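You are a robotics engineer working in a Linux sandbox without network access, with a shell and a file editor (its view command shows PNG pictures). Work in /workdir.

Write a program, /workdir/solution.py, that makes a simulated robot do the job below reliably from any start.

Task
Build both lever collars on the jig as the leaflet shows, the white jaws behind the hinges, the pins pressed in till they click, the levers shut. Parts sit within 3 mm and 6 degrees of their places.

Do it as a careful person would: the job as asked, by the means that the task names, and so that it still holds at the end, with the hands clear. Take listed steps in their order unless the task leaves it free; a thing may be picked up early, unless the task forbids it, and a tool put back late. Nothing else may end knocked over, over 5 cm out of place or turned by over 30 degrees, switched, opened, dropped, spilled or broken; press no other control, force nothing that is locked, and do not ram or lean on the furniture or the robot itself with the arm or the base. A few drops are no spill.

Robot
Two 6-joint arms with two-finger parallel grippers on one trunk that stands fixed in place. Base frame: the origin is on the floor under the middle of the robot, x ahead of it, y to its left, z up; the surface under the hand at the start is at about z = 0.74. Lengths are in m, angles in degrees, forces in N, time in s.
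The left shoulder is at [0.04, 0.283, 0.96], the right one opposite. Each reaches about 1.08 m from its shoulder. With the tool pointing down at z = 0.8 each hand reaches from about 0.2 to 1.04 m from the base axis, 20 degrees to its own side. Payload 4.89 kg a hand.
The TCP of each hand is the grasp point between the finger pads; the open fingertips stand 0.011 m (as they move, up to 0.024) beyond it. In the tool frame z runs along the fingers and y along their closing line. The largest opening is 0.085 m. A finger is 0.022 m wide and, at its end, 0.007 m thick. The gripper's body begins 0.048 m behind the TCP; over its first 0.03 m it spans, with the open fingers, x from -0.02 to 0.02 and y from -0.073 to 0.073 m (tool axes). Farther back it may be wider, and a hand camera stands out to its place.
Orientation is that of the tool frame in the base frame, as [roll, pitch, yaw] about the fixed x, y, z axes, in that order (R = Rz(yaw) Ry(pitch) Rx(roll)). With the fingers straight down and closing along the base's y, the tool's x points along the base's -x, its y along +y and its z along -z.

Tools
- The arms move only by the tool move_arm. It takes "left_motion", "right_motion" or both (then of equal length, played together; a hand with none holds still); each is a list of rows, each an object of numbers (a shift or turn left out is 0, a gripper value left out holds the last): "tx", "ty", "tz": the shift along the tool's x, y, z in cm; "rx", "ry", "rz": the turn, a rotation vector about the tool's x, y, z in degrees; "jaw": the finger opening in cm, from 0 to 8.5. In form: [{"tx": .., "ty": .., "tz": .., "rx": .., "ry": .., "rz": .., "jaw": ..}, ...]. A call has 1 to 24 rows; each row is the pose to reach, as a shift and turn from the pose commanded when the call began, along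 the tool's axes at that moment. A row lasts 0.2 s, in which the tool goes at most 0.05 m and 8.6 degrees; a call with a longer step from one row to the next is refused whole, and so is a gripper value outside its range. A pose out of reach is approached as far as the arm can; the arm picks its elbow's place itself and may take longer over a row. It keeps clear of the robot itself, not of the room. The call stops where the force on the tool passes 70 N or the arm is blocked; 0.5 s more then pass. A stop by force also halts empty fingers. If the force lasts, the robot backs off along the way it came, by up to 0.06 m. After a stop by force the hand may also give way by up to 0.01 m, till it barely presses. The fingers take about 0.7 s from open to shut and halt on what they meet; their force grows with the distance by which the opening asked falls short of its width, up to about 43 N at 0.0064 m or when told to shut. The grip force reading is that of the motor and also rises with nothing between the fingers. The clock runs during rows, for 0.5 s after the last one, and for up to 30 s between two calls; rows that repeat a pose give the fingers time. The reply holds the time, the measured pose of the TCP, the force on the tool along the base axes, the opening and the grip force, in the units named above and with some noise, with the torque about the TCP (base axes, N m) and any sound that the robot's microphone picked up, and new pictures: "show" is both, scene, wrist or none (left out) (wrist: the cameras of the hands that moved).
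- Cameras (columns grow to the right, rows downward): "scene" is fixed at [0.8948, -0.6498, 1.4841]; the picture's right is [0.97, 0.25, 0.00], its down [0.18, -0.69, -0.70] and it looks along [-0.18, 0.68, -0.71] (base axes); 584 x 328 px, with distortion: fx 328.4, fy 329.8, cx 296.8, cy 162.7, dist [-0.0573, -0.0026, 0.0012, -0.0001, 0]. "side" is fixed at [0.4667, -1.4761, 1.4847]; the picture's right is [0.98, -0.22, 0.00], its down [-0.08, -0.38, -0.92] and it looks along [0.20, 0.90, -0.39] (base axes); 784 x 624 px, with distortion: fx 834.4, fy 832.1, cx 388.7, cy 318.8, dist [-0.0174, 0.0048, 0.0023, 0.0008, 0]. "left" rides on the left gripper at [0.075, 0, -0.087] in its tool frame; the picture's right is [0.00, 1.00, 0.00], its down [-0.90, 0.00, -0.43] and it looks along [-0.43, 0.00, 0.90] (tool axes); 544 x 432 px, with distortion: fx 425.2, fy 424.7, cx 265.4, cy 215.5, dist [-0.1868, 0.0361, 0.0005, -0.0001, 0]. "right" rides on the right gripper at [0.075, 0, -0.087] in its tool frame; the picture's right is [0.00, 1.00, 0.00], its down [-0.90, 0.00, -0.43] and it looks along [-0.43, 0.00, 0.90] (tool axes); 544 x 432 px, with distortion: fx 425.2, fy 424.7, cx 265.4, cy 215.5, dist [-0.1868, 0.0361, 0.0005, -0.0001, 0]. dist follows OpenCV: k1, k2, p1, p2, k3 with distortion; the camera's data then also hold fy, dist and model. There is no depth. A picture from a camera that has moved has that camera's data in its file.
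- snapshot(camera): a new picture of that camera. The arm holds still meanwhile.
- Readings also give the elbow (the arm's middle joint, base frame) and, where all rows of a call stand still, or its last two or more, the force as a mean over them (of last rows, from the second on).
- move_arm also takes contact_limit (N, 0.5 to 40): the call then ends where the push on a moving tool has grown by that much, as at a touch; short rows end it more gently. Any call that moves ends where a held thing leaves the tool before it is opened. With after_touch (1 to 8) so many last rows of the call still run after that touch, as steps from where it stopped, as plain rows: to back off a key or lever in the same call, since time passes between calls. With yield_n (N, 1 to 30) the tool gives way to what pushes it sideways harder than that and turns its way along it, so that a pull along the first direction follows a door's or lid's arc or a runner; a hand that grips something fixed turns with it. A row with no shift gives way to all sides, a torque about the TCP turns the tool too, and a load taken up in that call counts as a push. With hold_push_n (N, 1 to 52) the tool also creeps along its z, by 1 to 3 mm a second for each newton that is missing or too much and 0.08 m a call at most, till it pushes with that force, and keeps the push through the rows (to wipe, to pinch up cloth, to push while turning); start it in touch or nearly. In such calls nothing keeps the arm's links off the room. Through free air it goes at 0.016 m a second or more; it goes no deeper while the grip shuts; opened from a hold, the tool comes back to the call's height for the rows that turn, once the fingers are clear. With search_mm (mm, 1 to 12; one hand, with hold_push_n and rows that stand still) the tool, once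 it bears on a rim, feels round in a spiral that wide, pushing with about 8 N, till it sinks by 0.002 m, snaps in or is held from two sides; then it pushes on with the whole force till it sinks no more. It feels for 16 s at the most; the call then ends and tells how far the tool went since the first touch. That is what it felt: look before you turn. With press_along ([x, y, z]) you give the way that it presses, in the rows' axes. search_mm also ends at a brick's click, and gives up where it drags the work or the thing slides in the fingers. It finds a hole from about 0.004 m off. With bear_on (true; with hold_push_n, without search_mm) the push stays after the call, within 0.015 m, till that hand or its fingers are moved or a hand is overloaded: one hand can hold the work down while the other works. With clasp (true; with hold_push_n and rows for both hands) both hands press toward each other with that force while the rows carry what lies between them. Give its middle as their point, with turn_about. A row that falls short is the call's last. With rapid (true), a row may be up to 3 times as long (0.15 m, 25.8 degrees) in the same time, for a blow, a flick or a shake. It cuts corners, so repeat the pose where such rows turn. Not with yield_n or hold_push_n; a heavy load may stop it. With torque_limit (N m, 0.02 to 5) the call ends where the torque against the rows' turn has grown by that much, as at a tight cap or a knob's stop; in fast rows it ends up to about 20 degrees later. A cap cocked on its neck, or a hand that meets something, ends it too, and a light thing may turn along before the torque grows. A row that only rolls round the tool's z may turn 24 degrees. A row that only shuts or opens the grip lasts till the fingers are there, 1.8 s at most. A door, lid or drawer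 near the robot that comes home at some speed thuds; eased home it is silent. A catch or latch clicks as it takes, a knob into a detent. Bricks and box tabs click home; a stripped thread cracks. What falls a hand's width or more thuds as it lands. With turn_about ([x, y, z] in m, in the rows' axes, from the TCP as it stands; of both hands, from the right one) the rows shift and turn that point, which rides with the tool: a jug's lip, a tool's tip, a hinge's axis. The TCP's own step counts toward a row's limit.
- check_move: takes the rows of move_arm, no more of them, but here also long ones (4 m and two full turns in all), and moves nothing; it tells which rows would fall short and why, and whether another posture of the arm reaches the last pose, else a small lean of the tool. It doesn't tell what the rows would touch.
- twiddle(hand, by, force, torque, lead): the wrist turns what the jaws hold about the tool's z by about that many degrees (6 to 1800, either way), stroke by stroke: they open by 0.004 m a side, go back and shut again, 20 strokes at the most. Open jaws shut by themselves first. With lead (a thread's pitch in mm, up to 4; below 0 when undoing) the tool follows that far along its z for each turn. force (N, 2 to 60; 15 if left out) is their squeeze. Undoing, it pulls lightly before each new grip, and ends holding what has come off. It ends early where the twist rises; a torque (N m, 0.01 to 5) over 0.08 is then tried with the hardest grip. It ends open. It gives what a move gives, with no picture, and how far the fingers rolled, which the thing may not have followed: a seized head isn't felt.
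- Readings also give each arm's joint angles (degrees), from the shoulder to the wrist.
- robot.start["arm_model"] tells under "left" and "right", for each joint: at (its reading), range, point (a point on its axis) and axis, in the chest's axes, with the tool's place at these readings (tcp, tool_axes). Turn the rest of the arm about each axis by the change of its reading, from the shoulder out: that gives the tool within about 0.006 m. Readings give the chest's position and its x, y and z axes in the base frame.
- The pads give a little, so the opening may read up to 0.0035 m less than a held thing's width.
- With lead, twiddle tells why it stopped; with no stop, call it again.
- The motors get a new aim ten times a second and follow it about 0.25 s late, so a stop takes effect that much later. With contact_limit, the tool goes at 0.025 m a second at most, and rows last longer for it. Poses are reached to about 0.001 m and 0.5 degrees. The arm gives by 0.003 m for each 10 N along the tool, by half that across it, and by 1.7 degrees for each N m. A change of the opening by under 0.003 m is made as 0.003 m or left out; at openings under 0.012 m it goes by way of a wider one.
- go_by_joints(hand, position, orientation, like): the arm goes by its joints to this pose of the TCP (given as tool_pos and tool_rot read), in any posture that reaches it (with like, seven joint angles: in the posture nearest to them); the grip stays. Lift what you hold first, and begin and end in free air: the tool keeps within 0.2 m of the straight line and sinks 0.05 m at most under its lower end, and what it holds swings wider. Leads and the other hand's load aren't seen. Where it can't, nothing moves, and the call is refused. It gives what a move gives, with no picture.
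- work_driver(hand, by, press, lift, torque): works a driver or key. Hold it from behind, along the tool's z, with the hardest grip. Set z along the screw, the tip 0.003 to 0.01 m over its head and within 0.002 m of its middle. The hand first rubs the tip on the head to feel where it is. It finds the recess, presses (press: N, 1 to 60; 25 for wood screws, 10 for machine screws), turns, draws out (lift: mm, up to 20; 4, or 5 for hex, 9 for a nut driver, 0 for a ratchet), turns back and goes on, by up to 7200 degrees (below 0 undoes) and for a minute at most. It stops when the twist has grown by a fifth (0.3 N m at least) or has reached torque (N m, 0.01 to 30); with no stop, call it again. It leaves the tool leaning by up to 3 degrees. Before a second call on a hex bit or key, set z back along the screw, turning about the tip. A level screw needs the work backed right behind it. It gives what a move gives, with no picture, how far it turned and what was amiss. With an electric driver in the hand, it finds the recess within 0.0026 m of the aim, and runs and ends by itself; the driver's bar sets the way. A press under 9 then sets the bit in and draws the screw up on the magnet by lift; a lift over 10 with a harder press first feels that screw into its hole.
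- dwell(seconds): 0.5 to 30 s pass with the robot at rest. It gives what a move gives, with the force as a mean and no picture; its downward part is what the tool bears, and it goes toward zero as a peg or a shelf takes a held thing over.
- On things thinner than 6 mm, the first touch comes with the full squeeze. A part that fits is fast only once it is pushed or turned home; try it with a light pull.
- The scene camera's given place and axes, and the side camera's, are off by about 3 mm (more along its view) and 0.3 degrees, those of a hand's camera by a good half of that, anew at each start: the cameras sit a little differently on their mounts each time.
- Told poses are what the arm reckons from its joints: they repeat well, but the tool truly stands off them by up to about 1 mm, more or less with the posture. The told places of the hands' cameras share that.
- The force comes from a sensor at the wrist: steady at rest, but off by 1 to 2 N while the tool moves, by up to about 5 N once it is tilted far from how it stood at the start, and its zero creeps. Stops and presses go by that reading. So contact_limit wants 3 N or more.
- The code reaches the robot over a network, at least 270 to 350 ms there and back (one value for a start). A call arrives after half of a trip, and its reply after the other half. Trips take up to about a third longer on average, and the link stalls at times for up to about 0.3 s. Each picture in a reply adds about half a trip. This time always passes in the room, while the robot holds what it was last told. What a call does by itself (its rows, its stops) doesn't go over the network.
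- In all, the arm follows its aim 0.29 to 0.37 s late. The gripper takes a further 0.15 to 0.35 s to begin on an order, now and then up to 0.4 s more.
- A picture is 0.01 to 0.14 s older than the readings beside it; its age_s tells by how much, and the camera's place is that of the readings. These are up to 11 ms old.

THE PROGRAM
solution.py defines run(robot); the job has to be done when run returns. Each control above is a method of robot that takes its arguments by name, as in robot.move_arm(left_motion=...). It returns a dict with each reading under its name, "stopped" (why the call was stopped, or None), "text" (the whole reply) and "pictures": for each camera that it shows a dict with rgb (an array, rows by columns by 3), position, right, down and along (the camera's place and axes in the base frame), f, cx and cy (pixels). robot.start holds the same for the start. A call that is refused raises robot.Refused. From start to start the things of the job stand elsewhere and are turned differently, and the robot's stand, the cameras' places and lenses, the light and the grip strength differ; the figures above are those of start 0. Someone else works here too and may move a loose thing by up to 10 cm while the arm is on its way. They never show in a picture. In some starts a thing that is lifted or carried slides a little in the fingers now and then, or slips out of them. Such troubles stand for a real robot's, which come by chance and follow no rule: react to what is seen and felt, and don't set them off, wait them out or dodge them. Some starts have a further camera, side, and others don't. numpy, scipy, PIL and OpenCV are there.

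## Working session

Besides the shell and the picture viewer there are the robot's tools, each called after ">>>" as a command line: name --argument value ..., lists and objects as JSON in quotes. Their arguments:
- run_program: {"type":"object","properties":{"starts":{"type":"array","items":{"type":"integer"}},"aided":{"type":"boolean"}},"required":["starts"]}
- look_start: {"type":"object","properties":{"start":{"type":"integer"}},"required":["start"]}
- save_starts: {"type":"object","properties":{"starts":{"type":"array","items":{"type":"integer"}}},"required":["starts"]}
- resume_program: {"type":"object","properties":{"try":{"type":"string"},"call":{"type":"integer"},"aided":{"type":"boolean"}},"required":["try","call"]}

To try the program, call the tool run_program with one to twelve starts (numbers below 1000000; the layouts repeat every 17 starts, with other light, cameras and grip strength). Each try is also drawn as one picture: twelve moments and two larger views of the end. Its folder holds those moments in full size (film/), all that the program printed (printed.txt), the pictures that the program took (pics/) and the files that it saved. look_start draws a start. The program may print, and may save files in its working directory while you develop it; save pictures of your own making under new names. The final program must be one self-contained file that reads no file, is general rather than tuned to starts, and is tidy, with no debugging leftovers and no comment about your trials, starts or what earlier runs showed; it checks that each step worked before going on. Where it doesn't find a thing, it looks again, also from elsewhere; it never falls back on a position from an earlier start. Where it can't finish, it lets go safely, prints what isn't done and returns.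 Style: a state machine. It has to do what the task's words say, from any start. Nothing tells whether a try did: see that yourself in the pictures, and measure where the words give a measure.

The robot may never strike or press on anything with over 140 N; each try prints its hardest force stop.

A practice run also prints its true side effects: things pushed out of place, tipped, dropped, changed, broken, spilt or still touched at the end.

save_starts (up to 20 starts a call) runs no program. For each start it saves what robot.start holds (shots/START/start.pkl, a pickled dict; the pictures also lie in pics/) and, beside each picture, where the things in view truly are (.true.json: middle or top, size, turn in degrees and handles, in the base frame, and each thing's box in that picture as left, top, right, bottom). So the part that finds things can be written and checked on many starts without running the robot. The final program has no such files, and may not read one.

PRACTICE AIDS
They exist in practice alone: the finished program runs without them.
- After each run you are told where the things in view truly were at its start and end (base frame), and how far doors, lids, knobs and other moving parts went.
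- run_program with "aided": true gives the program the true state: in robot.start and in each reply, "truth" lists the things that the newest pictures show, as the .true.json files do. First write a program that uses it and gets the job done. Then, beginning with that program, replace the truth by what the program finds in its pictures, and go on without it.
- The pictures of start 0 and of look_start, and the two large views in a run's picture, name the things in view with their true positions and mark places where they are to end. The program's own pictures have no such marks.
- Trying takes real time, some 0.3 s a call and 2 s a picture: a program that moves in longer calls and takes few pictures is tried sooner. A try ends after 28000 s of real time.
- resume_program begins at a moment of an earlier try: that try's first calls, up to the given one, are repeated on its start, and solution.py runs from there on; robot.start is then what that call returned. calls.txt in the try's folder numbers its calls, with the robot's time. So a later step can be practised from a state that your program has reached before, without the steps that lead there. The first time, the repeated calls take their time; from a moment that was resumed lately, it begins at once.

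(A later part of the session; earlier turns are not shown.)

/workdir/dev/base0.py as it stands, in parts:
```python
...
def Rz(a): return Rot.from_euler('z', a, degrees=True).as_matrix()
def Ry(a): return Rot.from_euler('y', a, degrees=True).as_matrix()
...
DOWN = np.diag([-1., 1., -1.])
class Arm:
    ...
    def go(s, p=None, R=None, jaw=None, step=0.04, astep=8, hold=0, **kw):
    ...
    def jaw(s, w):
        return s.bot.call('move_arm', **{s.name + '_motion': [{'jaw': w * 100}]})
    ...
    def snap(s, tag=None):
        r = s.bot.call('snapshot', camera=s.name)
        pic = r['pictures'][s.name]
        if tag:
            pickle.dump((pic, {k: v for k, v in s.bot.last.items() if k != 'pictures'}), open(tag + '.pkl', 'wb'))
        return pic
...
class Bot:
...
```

```bash
cd /workdir; ls runs/002_start2 runs/002_start2/pics; head -c 5000 runs/002_start2/printed.txt | cut -c1-900; head -20 runs/002_start2/calls.txt | cut -c1-200
cat > dev/mont.py <<'EOF'
import sys,cv2,numpy as np,pickle
# usage: mont.py out cols scale files...   (file may end with :x0,y0,x1,y1)
out,cols,sc=sys.argv[1],int(sys.argv[2]),float(sys.argv[3])
ims=[]
for f in sys.argv[4:]:
    crop=None
    if ':' in f: f,c=f.split(':'); crop=list(map(int,c.split(',')))
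    im=pickle.load(open(f,'rb'))[0]['rgb'][...,::-1].copy() if f.endswith('.pkl') else cv2.imread(f)
    if crop: im=im[crop[1]:crop[3],crop[0]:crop[2]]
    im=cv2.resize(im,None,fx=sc,fy=sc,interpolation=cv2.INTER_CUBIC if sc>1 else cv2.INTER_AREA)
    cv2.putText(im,f.split('/')[-1][:-4],(5,18),0,0.55,(0,255,255),1,cv2.LINE_AA)
    ims.append(im)
h=max(i.shape[0] for i in ims);w=max(i.shape[1] for i in ims)
ims=[cv2.copyMakeBorder(i,0,h-i.shape[0],0,w-i.shape[1],0) for i in ims]
while len(ims)%cols: ims.append(ims[0]*0)
cv2.imwrite(out,np.vstack([np.hstack(ims[i:i+cols]) for i in range(0,len(ims),cols)]))
EOF
R=runs/002_start2; python3 dev/mont.py v/a.png 2 1.7 $R/leaf{1,3,4,6}.pkl; python3 dev/mont.py v/b.png 3 1.15 $R/{jig0,jig1,rack0,rack1,pin0,ring0}.pkl;  python3 dev/mont.py v/c.png 2 1.5 $R/{ring1,ring2,lev0,lev1}.pkl
```

```text
runs/002_start2:
calls.txt
film
film.png
jig0.pkl
jig1.pkl
leaf0.pkl
leaf1.pkl
leaf2.pkl
leaf3.pkl
leaf4.pkl
leaf5.pkl
leaf6.pkl
lev0.pkl
lev1.pkl
pics
pin0.pkl
printed.txt
rack0.pkl
rack1.pkl
ring0.pkl
ring1.pkl
ring2.pkl
solution.py

runs/002_start2/pics:
000_left.json
000_left.png
000_right.json
000_right.png
000_scene.json
000_scene.png
000_side.json
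000_side.png
004_right.json
004_right.png
006_right.json
006_right.png
008_right.json
008_right.png
011_right.json
011_right.png
013_right.json
013_right.png
016_right.json
016_right.png
018_right.json
018_right.png
022_right.json
022_right.png
024_right.json
024_right.png
027_right.json
027_right.png
029_right.json
029_right.png
031_right.json
031_right.png
035_left.json
035_left.png
037_left.json
037_left.png
040_left.json
040_left.png
042_left.json
042_left.png
044_left.json
044_left.png
[{'name': 'collar ring', 'centre': [0.661, 0.16, 0.77], 'size': [0.092, 0.075, 0.036], 'yaw': 14.0, 'tilt': 0, 'foot_top_z': [0.752, 0.788]}, {'name': 'clamp jaw', 'centre': [0.629, -0.24, 0.767], 'size': [0.007, 0.025, 0.031], 'yaw': 0.0, 'tilt': 0, 'foot_top_z': [0.752, 0.783]}, {'name': 'rubber pad', 'centre': [0.629, -0.29, 0.767], 'size': [0.007, 0.025, 0.031], 'yaw': 0.0, 'tilt': 0, 'foot_top_z': [0.752, 0.783]}, {'name': 'rubber pad', 'centre': [0.629, -0.34, 0.767], 'size': [0.007, 0.025, 0.031], 'yaw': 0.0, 'tilt': 0, 'foot_top_z': [0.752, 0.783]}, {'name': 'rubber pad', 'centre': [0.629, -0.39, 0.767], 'size': [0.007, 0.025, 0.031], 'yaw': 0.0, 'tilt': 0, 'foot_top_z': [0.752, 0.783]}, {'name': 'cam lever', 'centre': [0.785, 0.105, 0.764], 'size': [0.044, 0.064, 0.025], 'yaw': -64.0, 'tilt': 0, 'foot_top_z': [0.752, 0.777]}, {'name': 'collar ring', 'centre': [0.598, 0.282, 0.77
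 t 1.9 p [0.55, 0.3506, 1.0499] r [-179.9, 0.0, -179.9] F [-0.2, -1.0, 0.3] T [0.14, -0.03, -0.01] w 0.0851 gf 0.0 stop None ["left joints allow a turn about the tool's z of: [160.0, -180.0]"]
 t 5.4 p [0.7799, -0.0708, 0.9795] r [179.9, 25.0, 179.7] F [0.1, 1.0, -0.4] T [-0.13, 0.02, -0.02] w 0.0851 gf 0.0 stop None ["right joints allow a turn about the tool's z of: [150.0, -190.0]"]
 t 7.7 p [0.8204, -0.1598, 0.9502] r [-179.8, 29.9, -179.5] F [0.2, 0.6, -0.5] T [-0.09, 0.02, 0.0] w 0.0851 gf 0.1 stop None ["right joints allow a turn about the tool's z of: [160.0, -180.0]"]
 t 9.8 p [0.8198, -0.0693, 0.9503] r [-180.0, 30.1, 179.8] F [1.0, 0.3, -0.8] T [-0.04, 0.1, 0.03] w 0.0851 gf 0.1 stop None ["right joints allow a turn about the tool's z of: [160.0, -190.0]"]
 t 11.9 p [0.8203, 0.0198, 0.9492] r [179.9, 30.1, 179.8] F [0.2, 0.8, -0.4] T [-0.11, 0.02, -0.01] w 0.0851 gf 0.1 stop None ["right joints allow a turn about the tool's z of: [150.0, -190.0]"]
 t 15.2 p [0.8008, -0.1595, 0.8711] r [-179.9, 30.0, 180.0] F [0.6, 0.8, -0.5] T [-0.12, 0.07, -0.01] w 0.0851 gf 0.1 stop None ["right joints allow a turn about the tool's z of: [160.0, -180.0]"]
 t 18.2 p [0.7997, -0.0705, 0.8701] r [-179.9, 30.0, 180.0] F [0.2, 0.8, -0.3] T [-0.1, 0.04, -0.02] w 0.0851 gf 0.0 stop None ["right joints allow a turn about the tool's z of: [160.0, -190.0]"]
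 t 20.2 p [0.7991, 0.0204, 0.8705] r [-179.8, 29.9, -179.6] F [0.5, 0.7, -0.7] T [-0.08, 0.05, 0.01] w 0.0851 gf 0.0 stop None ["right joints allow a turn about the tool's z of: [150.0, -190.0]"]
 t 23.4 p [0.7006, -0.0697, 0.9194] r [179.6, -0.1, -179.9] F [0.2, 1.4, -0.7] T [-0.2, 0.02, -0.01] w 0.0851 gf 0.0 stop None ["right joints allow a turn about the tool's z of: [150.0, -190.0]"]
 t 24.8 p [0.6801, -0.0705, 0.8691] r [180.0, 0.3, -180.0] F [-0.1, 1.2, -0.5] T [-0.17, 0.0, 0.0] w 0.0851 gf 0.1 stop None ["right joints allow a turn about the tool's z of: [150.0, -190.0]"]
 t 26.8 p [0.6798, -0.1247, 0.8103] r [-179.8, -0.2, -179.9] F [0.7, 1.2, 0.2] T [-0.19, 0.11, 0.0] w 0.0851 gf 0.0 stop None ["right joints allow a turn about the tool's z of: [160.0, -190.0]"]
 t 29.2 p [0.6587, -0.2903, 0.8597] r [179.7, 0.2, 179.7] F [-0.6, 1.4, -0.5] T [-0.2, -0.08, -0.01] w 0.0851 gf 0.0 stop None ["right joints allow a turn about the tool's z of: [170.0, -170.0]"]
 t 31.2 p [0.6301, -0.2502, 0.8148] r [-179.8, -0.2, -179.8] F [0.5, 1.6, 0.4] T [-0.22, 0.08, -0.01] w 0.0851 gf 0.0 stop None ["right joints allow a turn about the tool's z of: [170.0, -170.0]"]
 t 33.4 p [0.7605, -0.3001, 0.8301] r [179.7, -0.3, 179.7] F [0.8, 1.6, -0.3] T [-0.25, 0.11, -0.02] w 0.0851 gf 0.1 stop None ["right joints allow a turn about the tool's z of: [170.0, -170.0]"]
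 t 3
1 1.9 s move_arm
2 5.4 s move_arm
3 5.7 s snapshot
4 7.7 s move_arm
5 8.0 s snapshot
6 9.8 s move_arm
7 10.1 s snapshot
8 11.9 s move_arm
9 12.2 s snapshot
10 15.2 s move_arm
11 15.5 s snapshot
12 18.2 s move_arm
13 18.5 s snapshot
14 20.2 s move_arm
15 20.5 s snapshot
16 23.4 s move_arm
17 24.8 s move_arm
18 25.1 s snapshot
19 26.8 s move_arm
20 27.1 s snapshot
```

View /workdir/v/a.png

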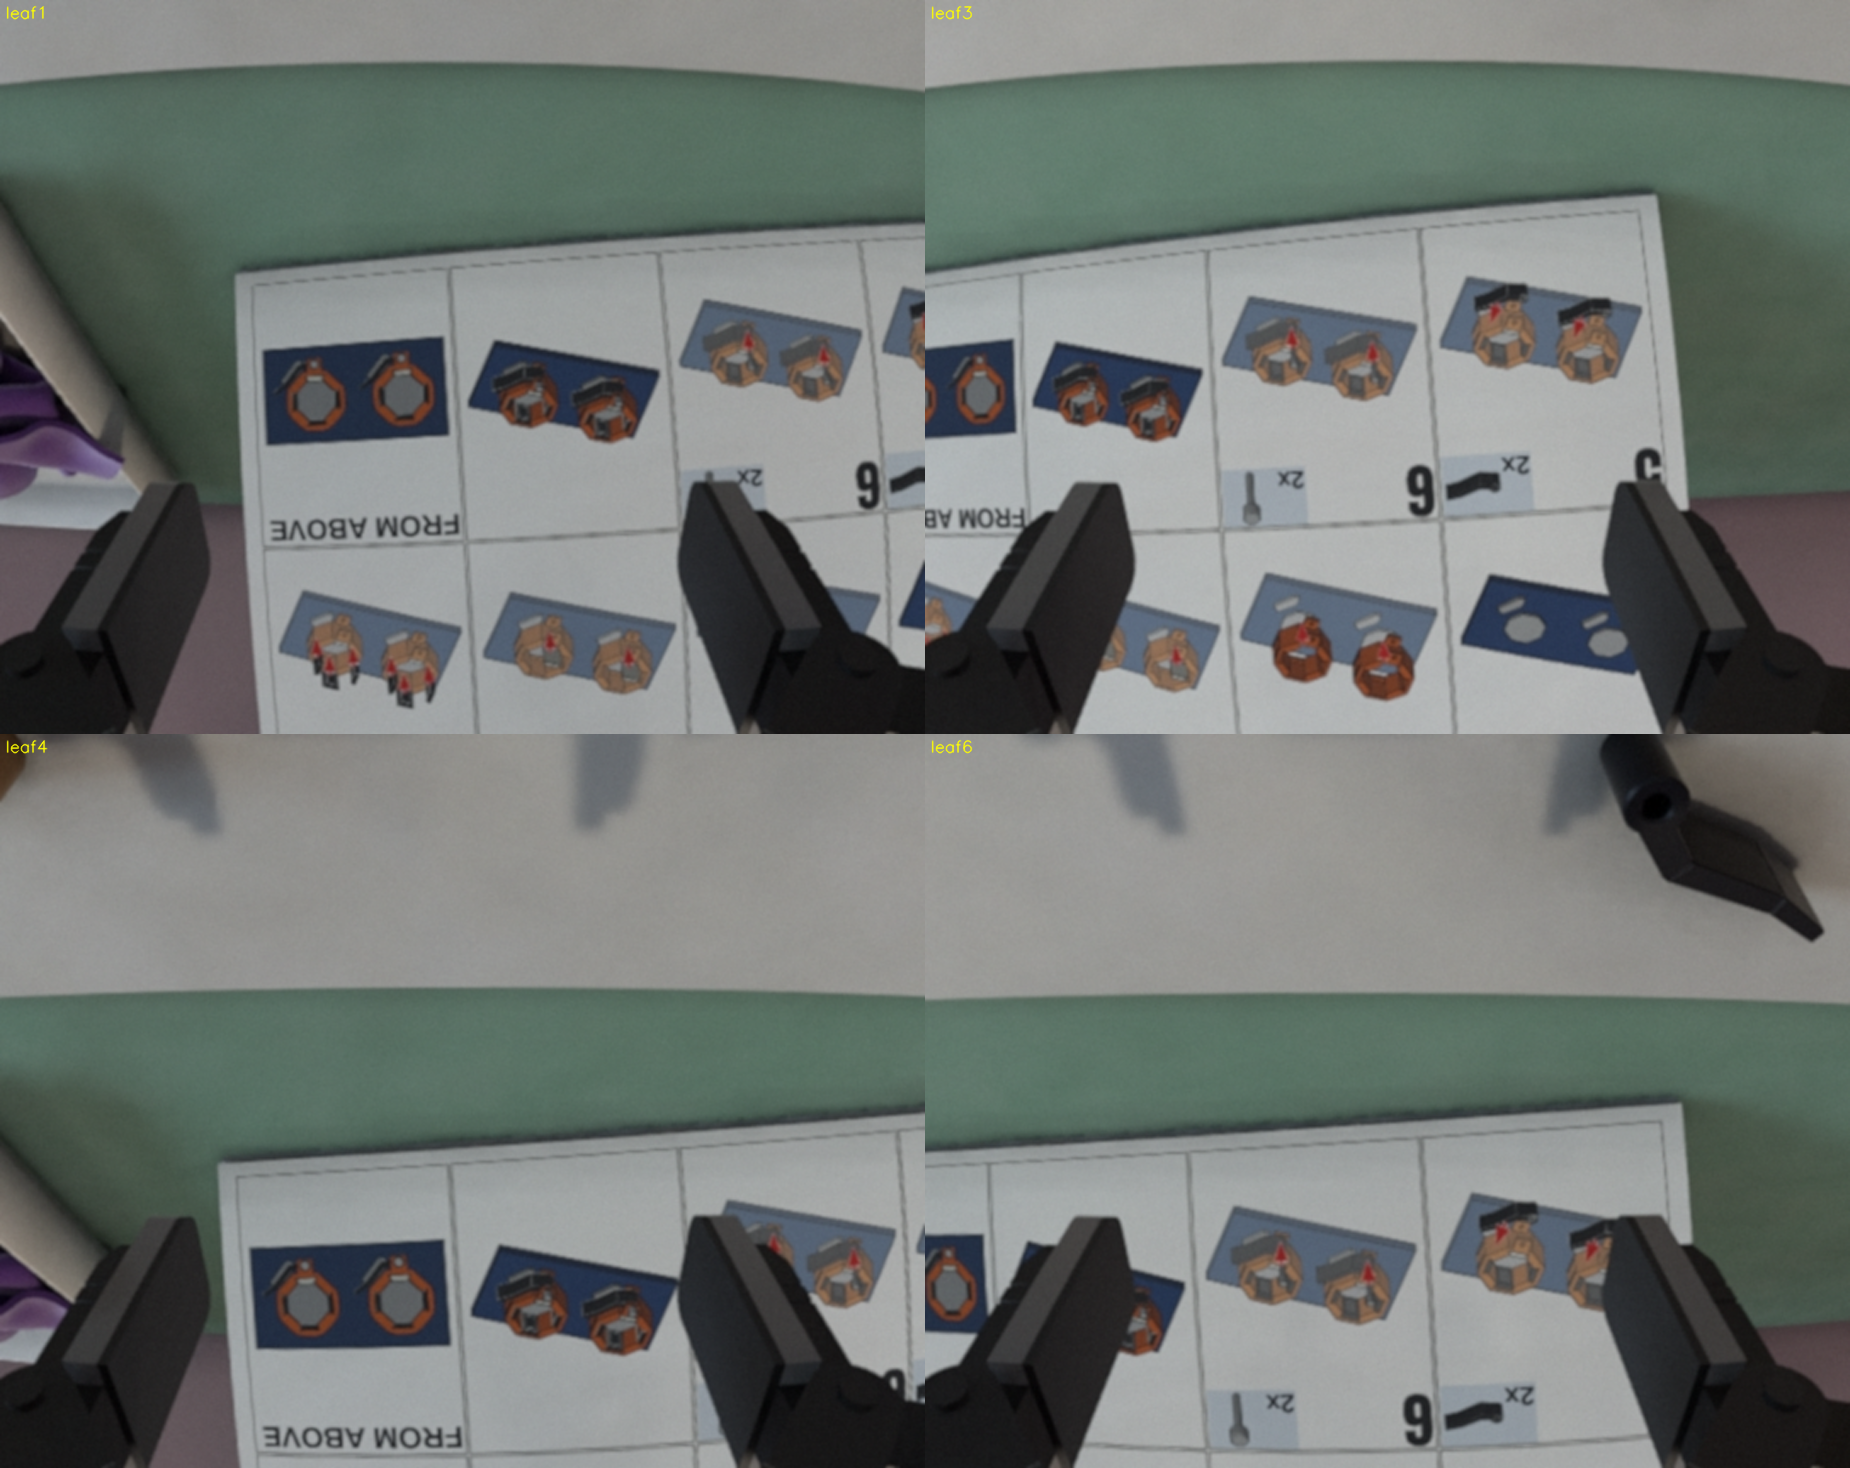

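View /workdir/v/b.png

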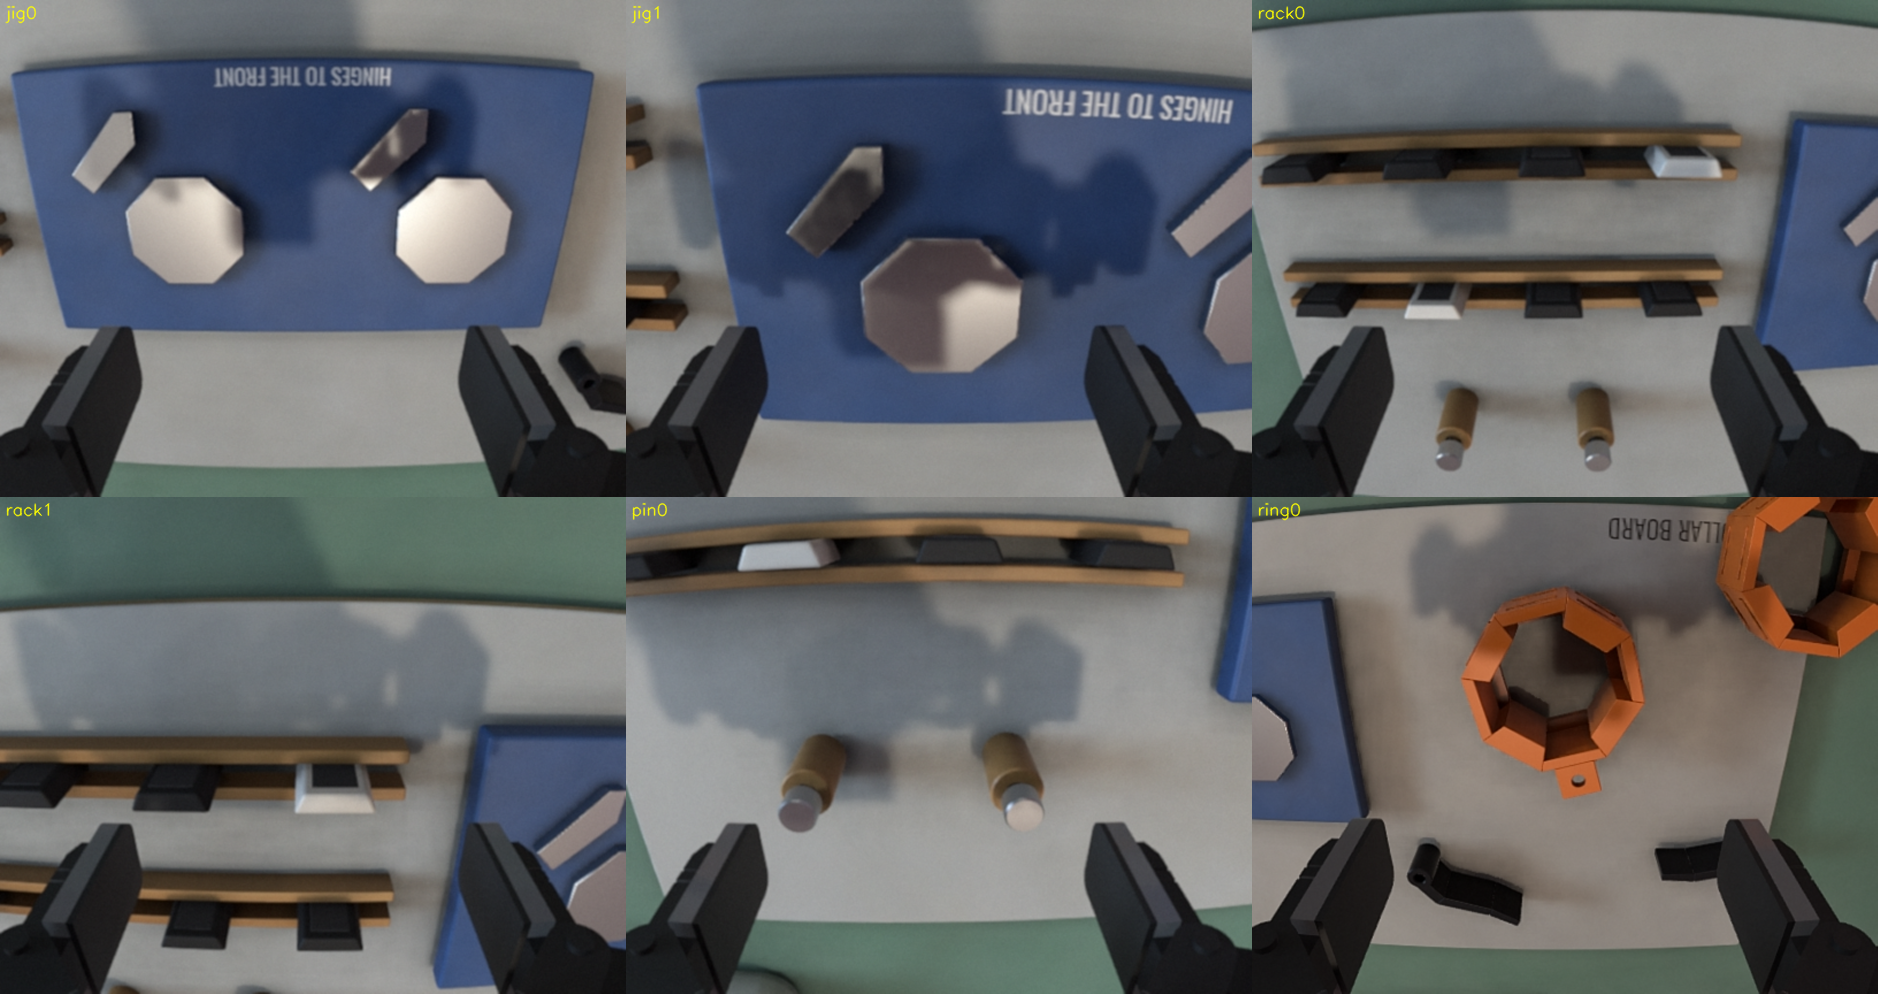

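View /workdir/v/c.png

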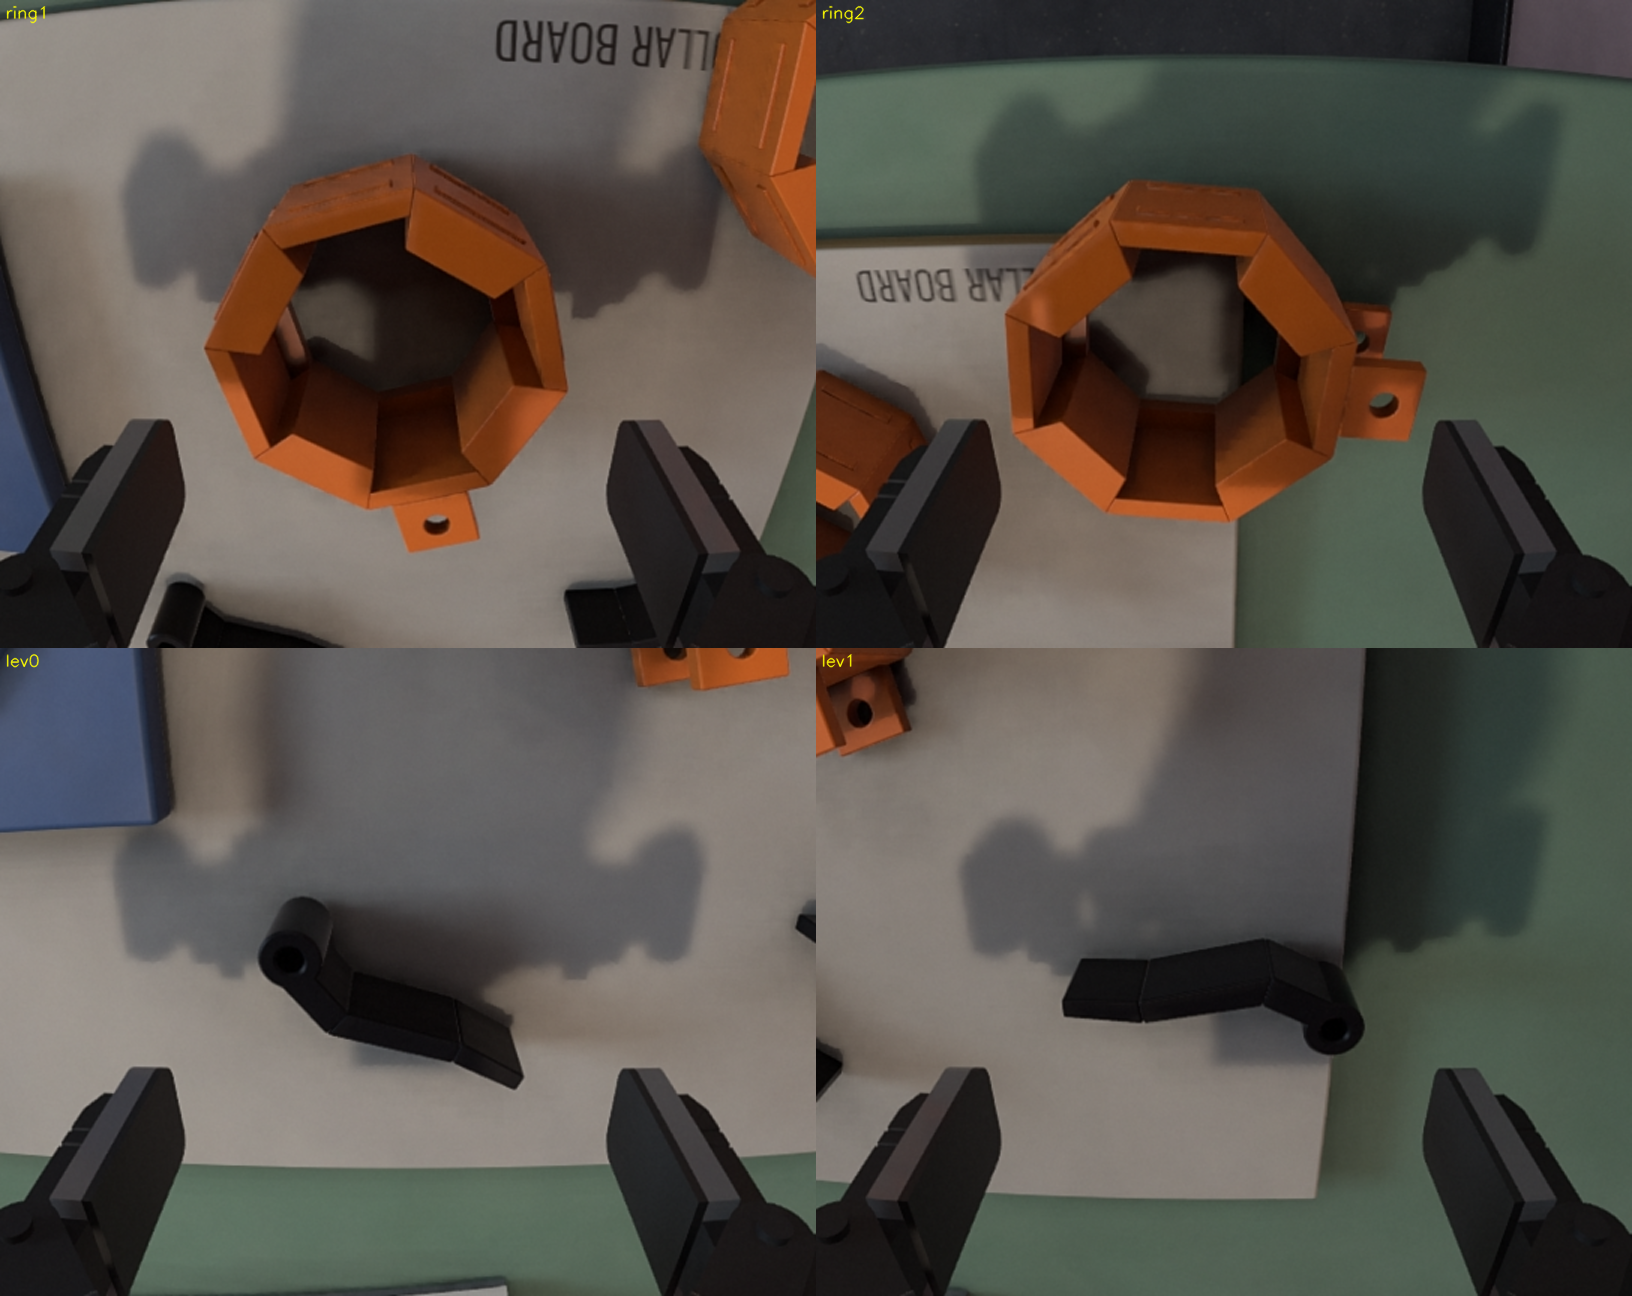

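```bash
cd /workdir; python3 -c "
import cv2,pickle,numpy as np
R='runs/002_start2/'
def g(n): return pickle.load(open(R+n+'.pkl','rb'))[0]['rgb'][...,::-1]
a=g('leaf4')[280:380,135:400]; b=g('leaf6')[255:355,150:415]; c=g('leaf1')[325:425,150:415]
im=np.vstack([cv2.resize(x[::-1,::-1].copy(),None,fx=5,fy=5,interpolation=cv2.INTER_CUBIC) for x in (c,b,a)])
im=np.clip(im*1.5,0,255).astype('uint8')
cv2.imwrite('v/a.png',im)"
```

```text
(no output)
```

View /workdir/v/a.png

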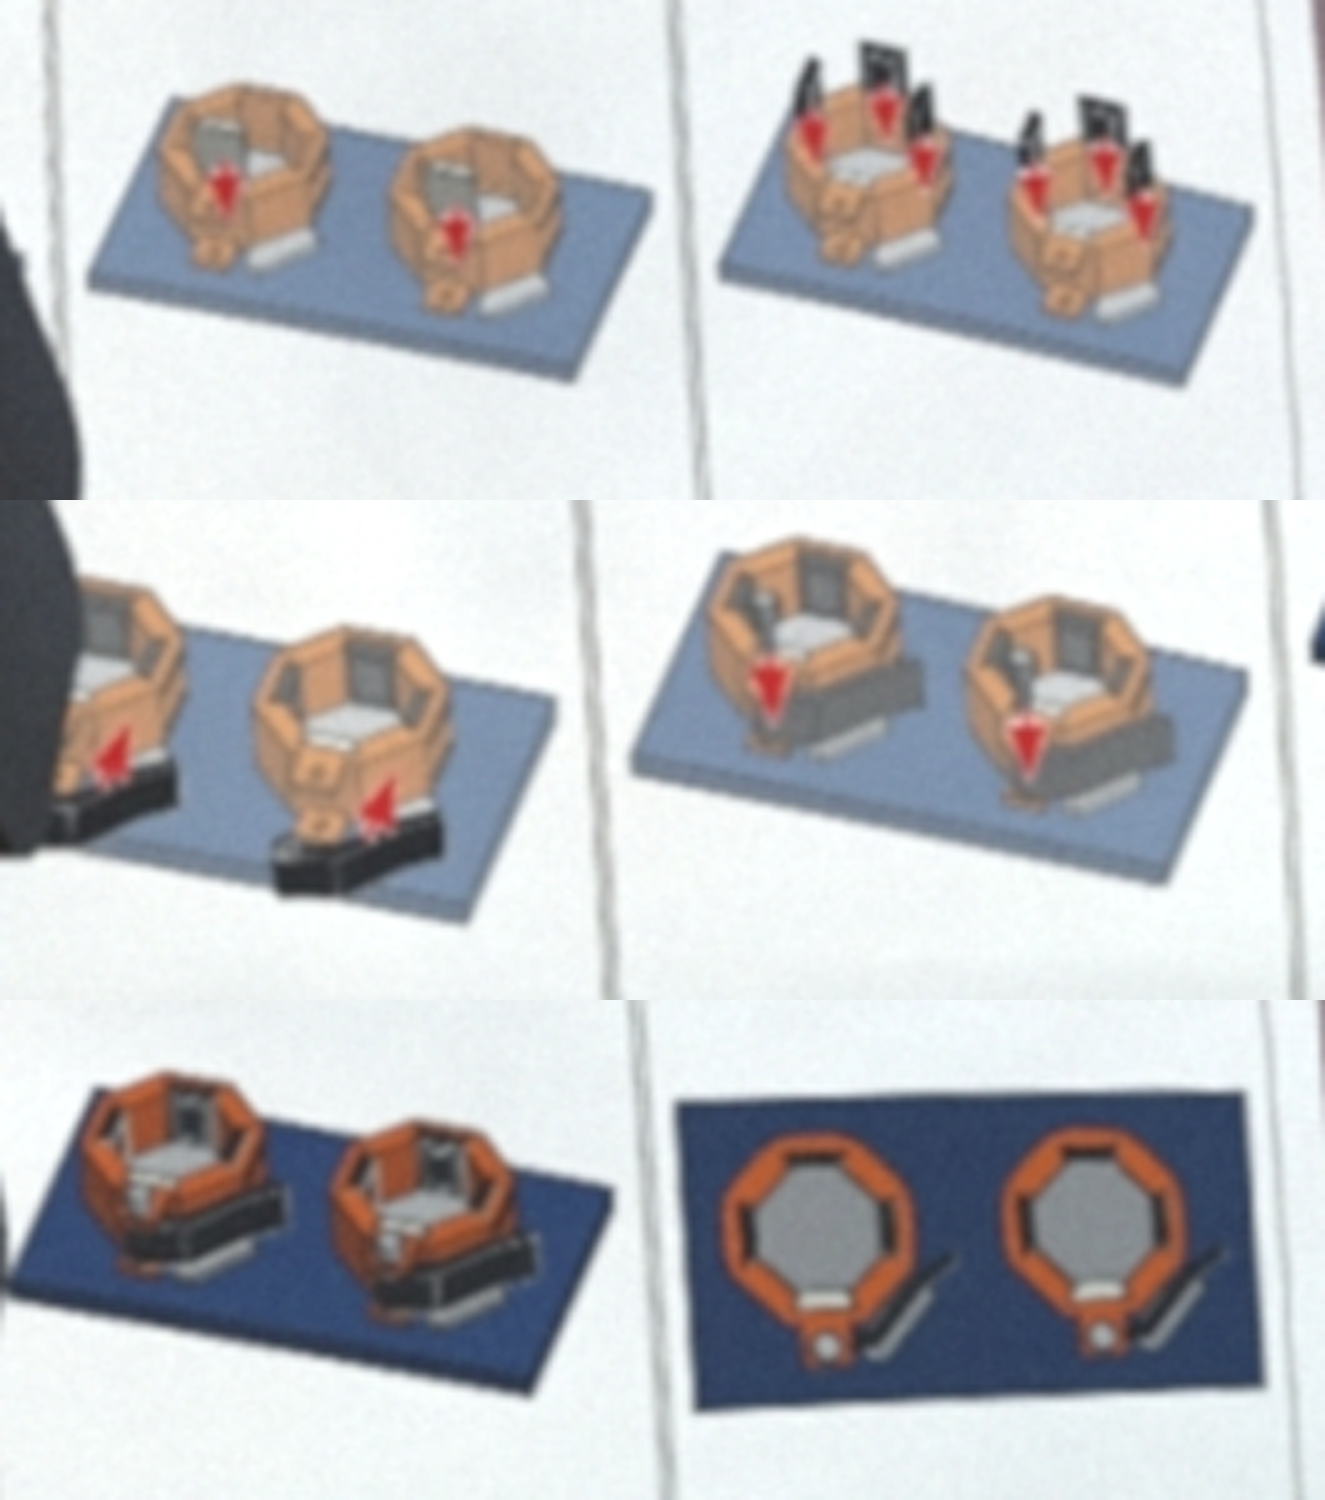

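>>> look_start --start 2

```text
time: 0.0
left_tool_pos: [0.6011, 0.1598, 1.0509]
left_tool_rot: [179.9, 0.0, -179.9]
left_ft_force: [0.0, 0.0, 0.0]
left_wrist_torque: [0.0, 0.0, 0.0]
left_grip_width: 0.0851
left_gripper_force: 0.1
left_joint angles: [12.8, 13.8, 0.0, 87.9, 101.7, 90.0, 12.9]
left_elbow: [0.158, 0.3911, 1.3729]
right_tool_pos: [0.6557, -0.3511, 0.9994]
right_tool_rot: [-180.0, 0.0, -180.0]
right_ft_force: [0.0, 0.0, 0.0]
right_wrist_torque: [0.0, 0.0, 0.0]
right_grip_width: 0.0851
right_gripper_force: 0.0
right_joint angles: [-6.3, 15.6, 0.0, 93.5, 109.1, 90.0, -6.3]
right_elbow: [0.1739, -0.4259, 1.369]
chest position: [0.0, -0.0, 0.96]
chest axes: [[1.0, -0.0002, 0.0], [0.0002, 1.0, 0.0], [0.0, 0.0, 1.0]]
pictures: runs/003_start2/pics/000_scene.png, runs/003_start2/pics/000_right.png, runs/003_start2/pics/000_left.png, runs/003_start2/pics/000_side.png
```

View /workdir/runs/003_start2/pics/000_side.png

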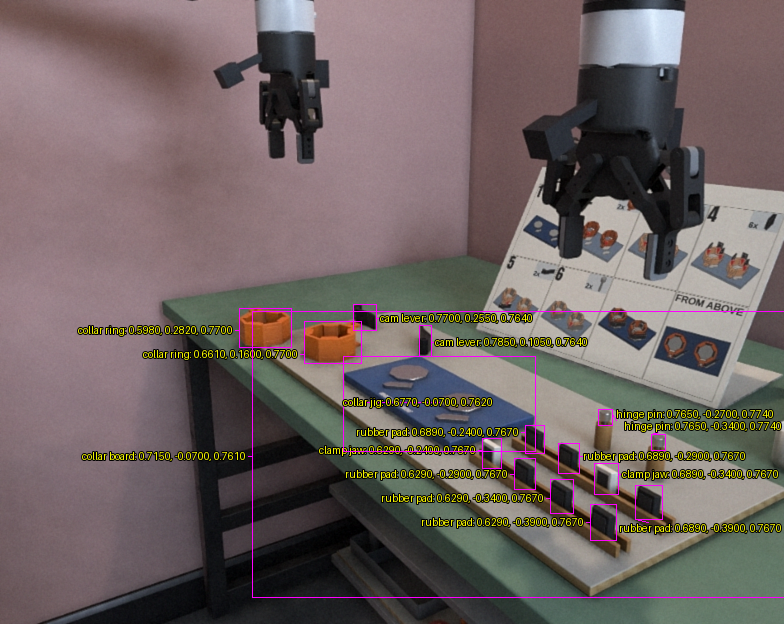

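```bash
cd /workdir
cat > dev/e2.py <<'EOF'
CAM = np.array([0.075, 0, -0.087])
def view(A, target, yaw, tilt, dist, tag):
    R = Rz(yaw) @ Ry(-tilt) @ DOWN
    d = R @ np.array([-0.43, 0, 0.903])
    p = np.array(target) - d * dist - R @ CAM
    low = min((p + R @ np.array([x, y, 0.012]))[2] for x in (-.011, .011) for y in (-.05, .05))
    if low < 0.803:
        p = p - d * ((0.803 - low) / -d[2])
    A.go(p, R, hold=2); A.snap(tag)
def run(robot):
    b = Bot(robot); L, R = b.L, b.Rr
    R.go([0.55, -0.45, 1.05], DOWN)
    for i, (yaw, tilt) in enumerate([(0, 0), (0, -25), (0, 30), (-45, 20), (-90, 30), (-90, 0), (-135, 0), (45, 0), (90, 0)]):
        view(L, [0.70, 0.12, 0.775], yaw, tilt, 0.15, f'ring{i}')
    for i, (yaw, tilt) in enumerate([(90, 0), (45, 0), (0, 0), (0, -25), (0, 25), (-60, 0), (-120, 0)]):
        view(L, [0.835, 0.11, 0.765], yaw, tilt, 0.15, f'lev{i}')
    for i, (yaw, tilt, y) in enumerate([(-90, 0, -0.01), (-45, 0, -0.01), (0, 0, -0.01), (0, 35, -0.01), (0, -25, -0.01), (60, 0, -0.01), (0, 0, -0.13), (-90, 0, -0.13)]):
        view(L, [0.727, y, 0.765], yaw, tilt, 0.17, f'jig{i}')
    view(L, [0.727, -0.07, 0.765], 0, 0, 0.26, f'jig8')
    L.go([0.6, 0.3, 1.0], DOWN)
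    for i, (yaw, tilt) in enumerate([(0, 0), (0, -25), (0, 35), (45, 20), (90, 30), (90, 0), (135, 0), (60, 0), (-30, 0), (-90, 0)]):
        view(R, [0.679, -0.25, 0.775], yaw, tilt, 0.14, f'pad{i}')
    for i, (yaw, tilt) in enumerate([(-90, 0), (-45, 0), (0, 0), (0, -25), (0, 25), (60, 10), (90, 25)]):
        view(R, [0.815, -0.29, 0.775], yaw, tilt, 0.15, f'pin{i}')
    R.go([0.6, -0.3, 0.95], DOWN)
    # fingers seen by the other hand
    R.go([0.7, -0.1, 0.90], DOWN)
    view(L, [0.7, -0.1, 0.89], -90, 45, 0.25, 'fing0')
    R.jaw(0.007); L.snap('fing1'); R.snap('own7')
    R.go([0.7, -0.1, 0.90], Rz(90) @ DOWN); L.snap('fing2')
    R.jaw(0.03); L.snap('fing3'); R.snap('own30')
    R.jaw(0.085); L.snap('fing4')
EOF
cat dev/base0.py dev/e2.py > solution.py
```

```text
(no output)
```

>>> run_program --starts '[9]'

```text
start 9: the program ran to its end; ended at 168 s after 101 calls; force stops 0; side effects: none; picture: runs/004_start9/film.png
truly, at the start (base frame, m): collar ring middle [0.696, 0.12, 0.77], turned -180.0 degrees; clamp jaw middle [0.679, -0.24, 0.767], turned 0.0 degrees; rubber pad middle [0.679, -0.29, 0.767], turned 0.0 degrees; rubber pad middle [0.679, -0.34, 0.767], turned 0.0 degrees; rubber pad middle [0.679, -0.39, 0.767], turned 0.0 degrees; cam lever middle [0.835, 0.11, 0.764], turned -180.0 degrees; collar ring middle [0.711, 0.328, 0.765], turned 106.0 degrees; clamp jaw middle [0.739, -0.34, 0.767], turned 0.0 degrees; rubber pad middle [0.739, -0.39, 0.767], turned 0.0 degrees; rubber pad middle [0.739, -0.24, 0.767], turned 0.0 degrees; rubber pad middle [0.739, -0.29, 0.767], turned 0.0 degrees; cam lever middle [0.835, 0.21, 0.764], turned -180.0 degrees; hinge pin middle [0.811, -0.251, 0.757], turned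 -128.0 degrees; hinge pin middle [0.815, -0.34, 0.774], turned -90.0 degrees; collar jig middle [0.727, -0.07, 0.762], turned -90.0 degrees; collar board middle [0.765, -0.07, 0.761], turned -90.0 degrees
truly, at the end (base frame, m): collar ring middle [0.696, 0.12, 0.77], turned -180.0 degrees; clamp jaw middle [0.679, -0.24, 0.767], turned 0.0 degrees; rubber pad middle [0.679, -0.29, 0.767], turned 0.0 degrees; rubber pad middle [0.679, -0.34, 0.767], turned 0.0 degrees; rubber pad middle [0.679, -0.39, 0.767], turned 0.0 degrees; cam lever middle [0.835, 0.11, 0.764], turned -180.0 degrees; collar ring middle [0.711, 0.328, 0.765], turned 106.0 degrees; clamp jaw middle [0.739, -0.34, 0.767], turned 0.0 degrees; rubber pad middle [0.739, -0.39, 0.767], turned 0.0 degrees; rubber pad middle [0.739, -0.24, 0.767], turned 0.0 degrees; rubber pad middle [0.739, -0.29, 0.767], turned 0.0 degrees; cam lever middle [0.835, 0.21, 0.764], turned -180.0 degrees; hinge pin middle [0.811, -0.251, 0.757], turned -128.0 degrees; hinge pin middle [0.815, -0.34, 0.774], turned -90.0 degrees; collar jig middle [0.727, -0.07, 0.762], turned -90.0 degrees; collar board middle [0.765, -0.07, 0.761], turned -90.0 degrees
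```

```bash
cd /workdir; cat >> dev/mont.py <<'EOF'
EOF
sed -i 's|    if crop: im=|    im=(255*(im/255.)**float(__import__("os").environ.get("G",1))).astype("uint8")\n    if crop: im=|' dev/mont.py
R=runs/004_start9; G=0.7 python3 dev/mont.py v/a.png 3 1.6 $R/ring{0,1,2,3,4,5}.pkl:80,50,470,390;  G=0.55 python3 dev/mont.py v/b.png 3 1.6 $R/pad{0,2,3,4,5,6}.pkl:80,50,470,390
```

```text
(no output)
```

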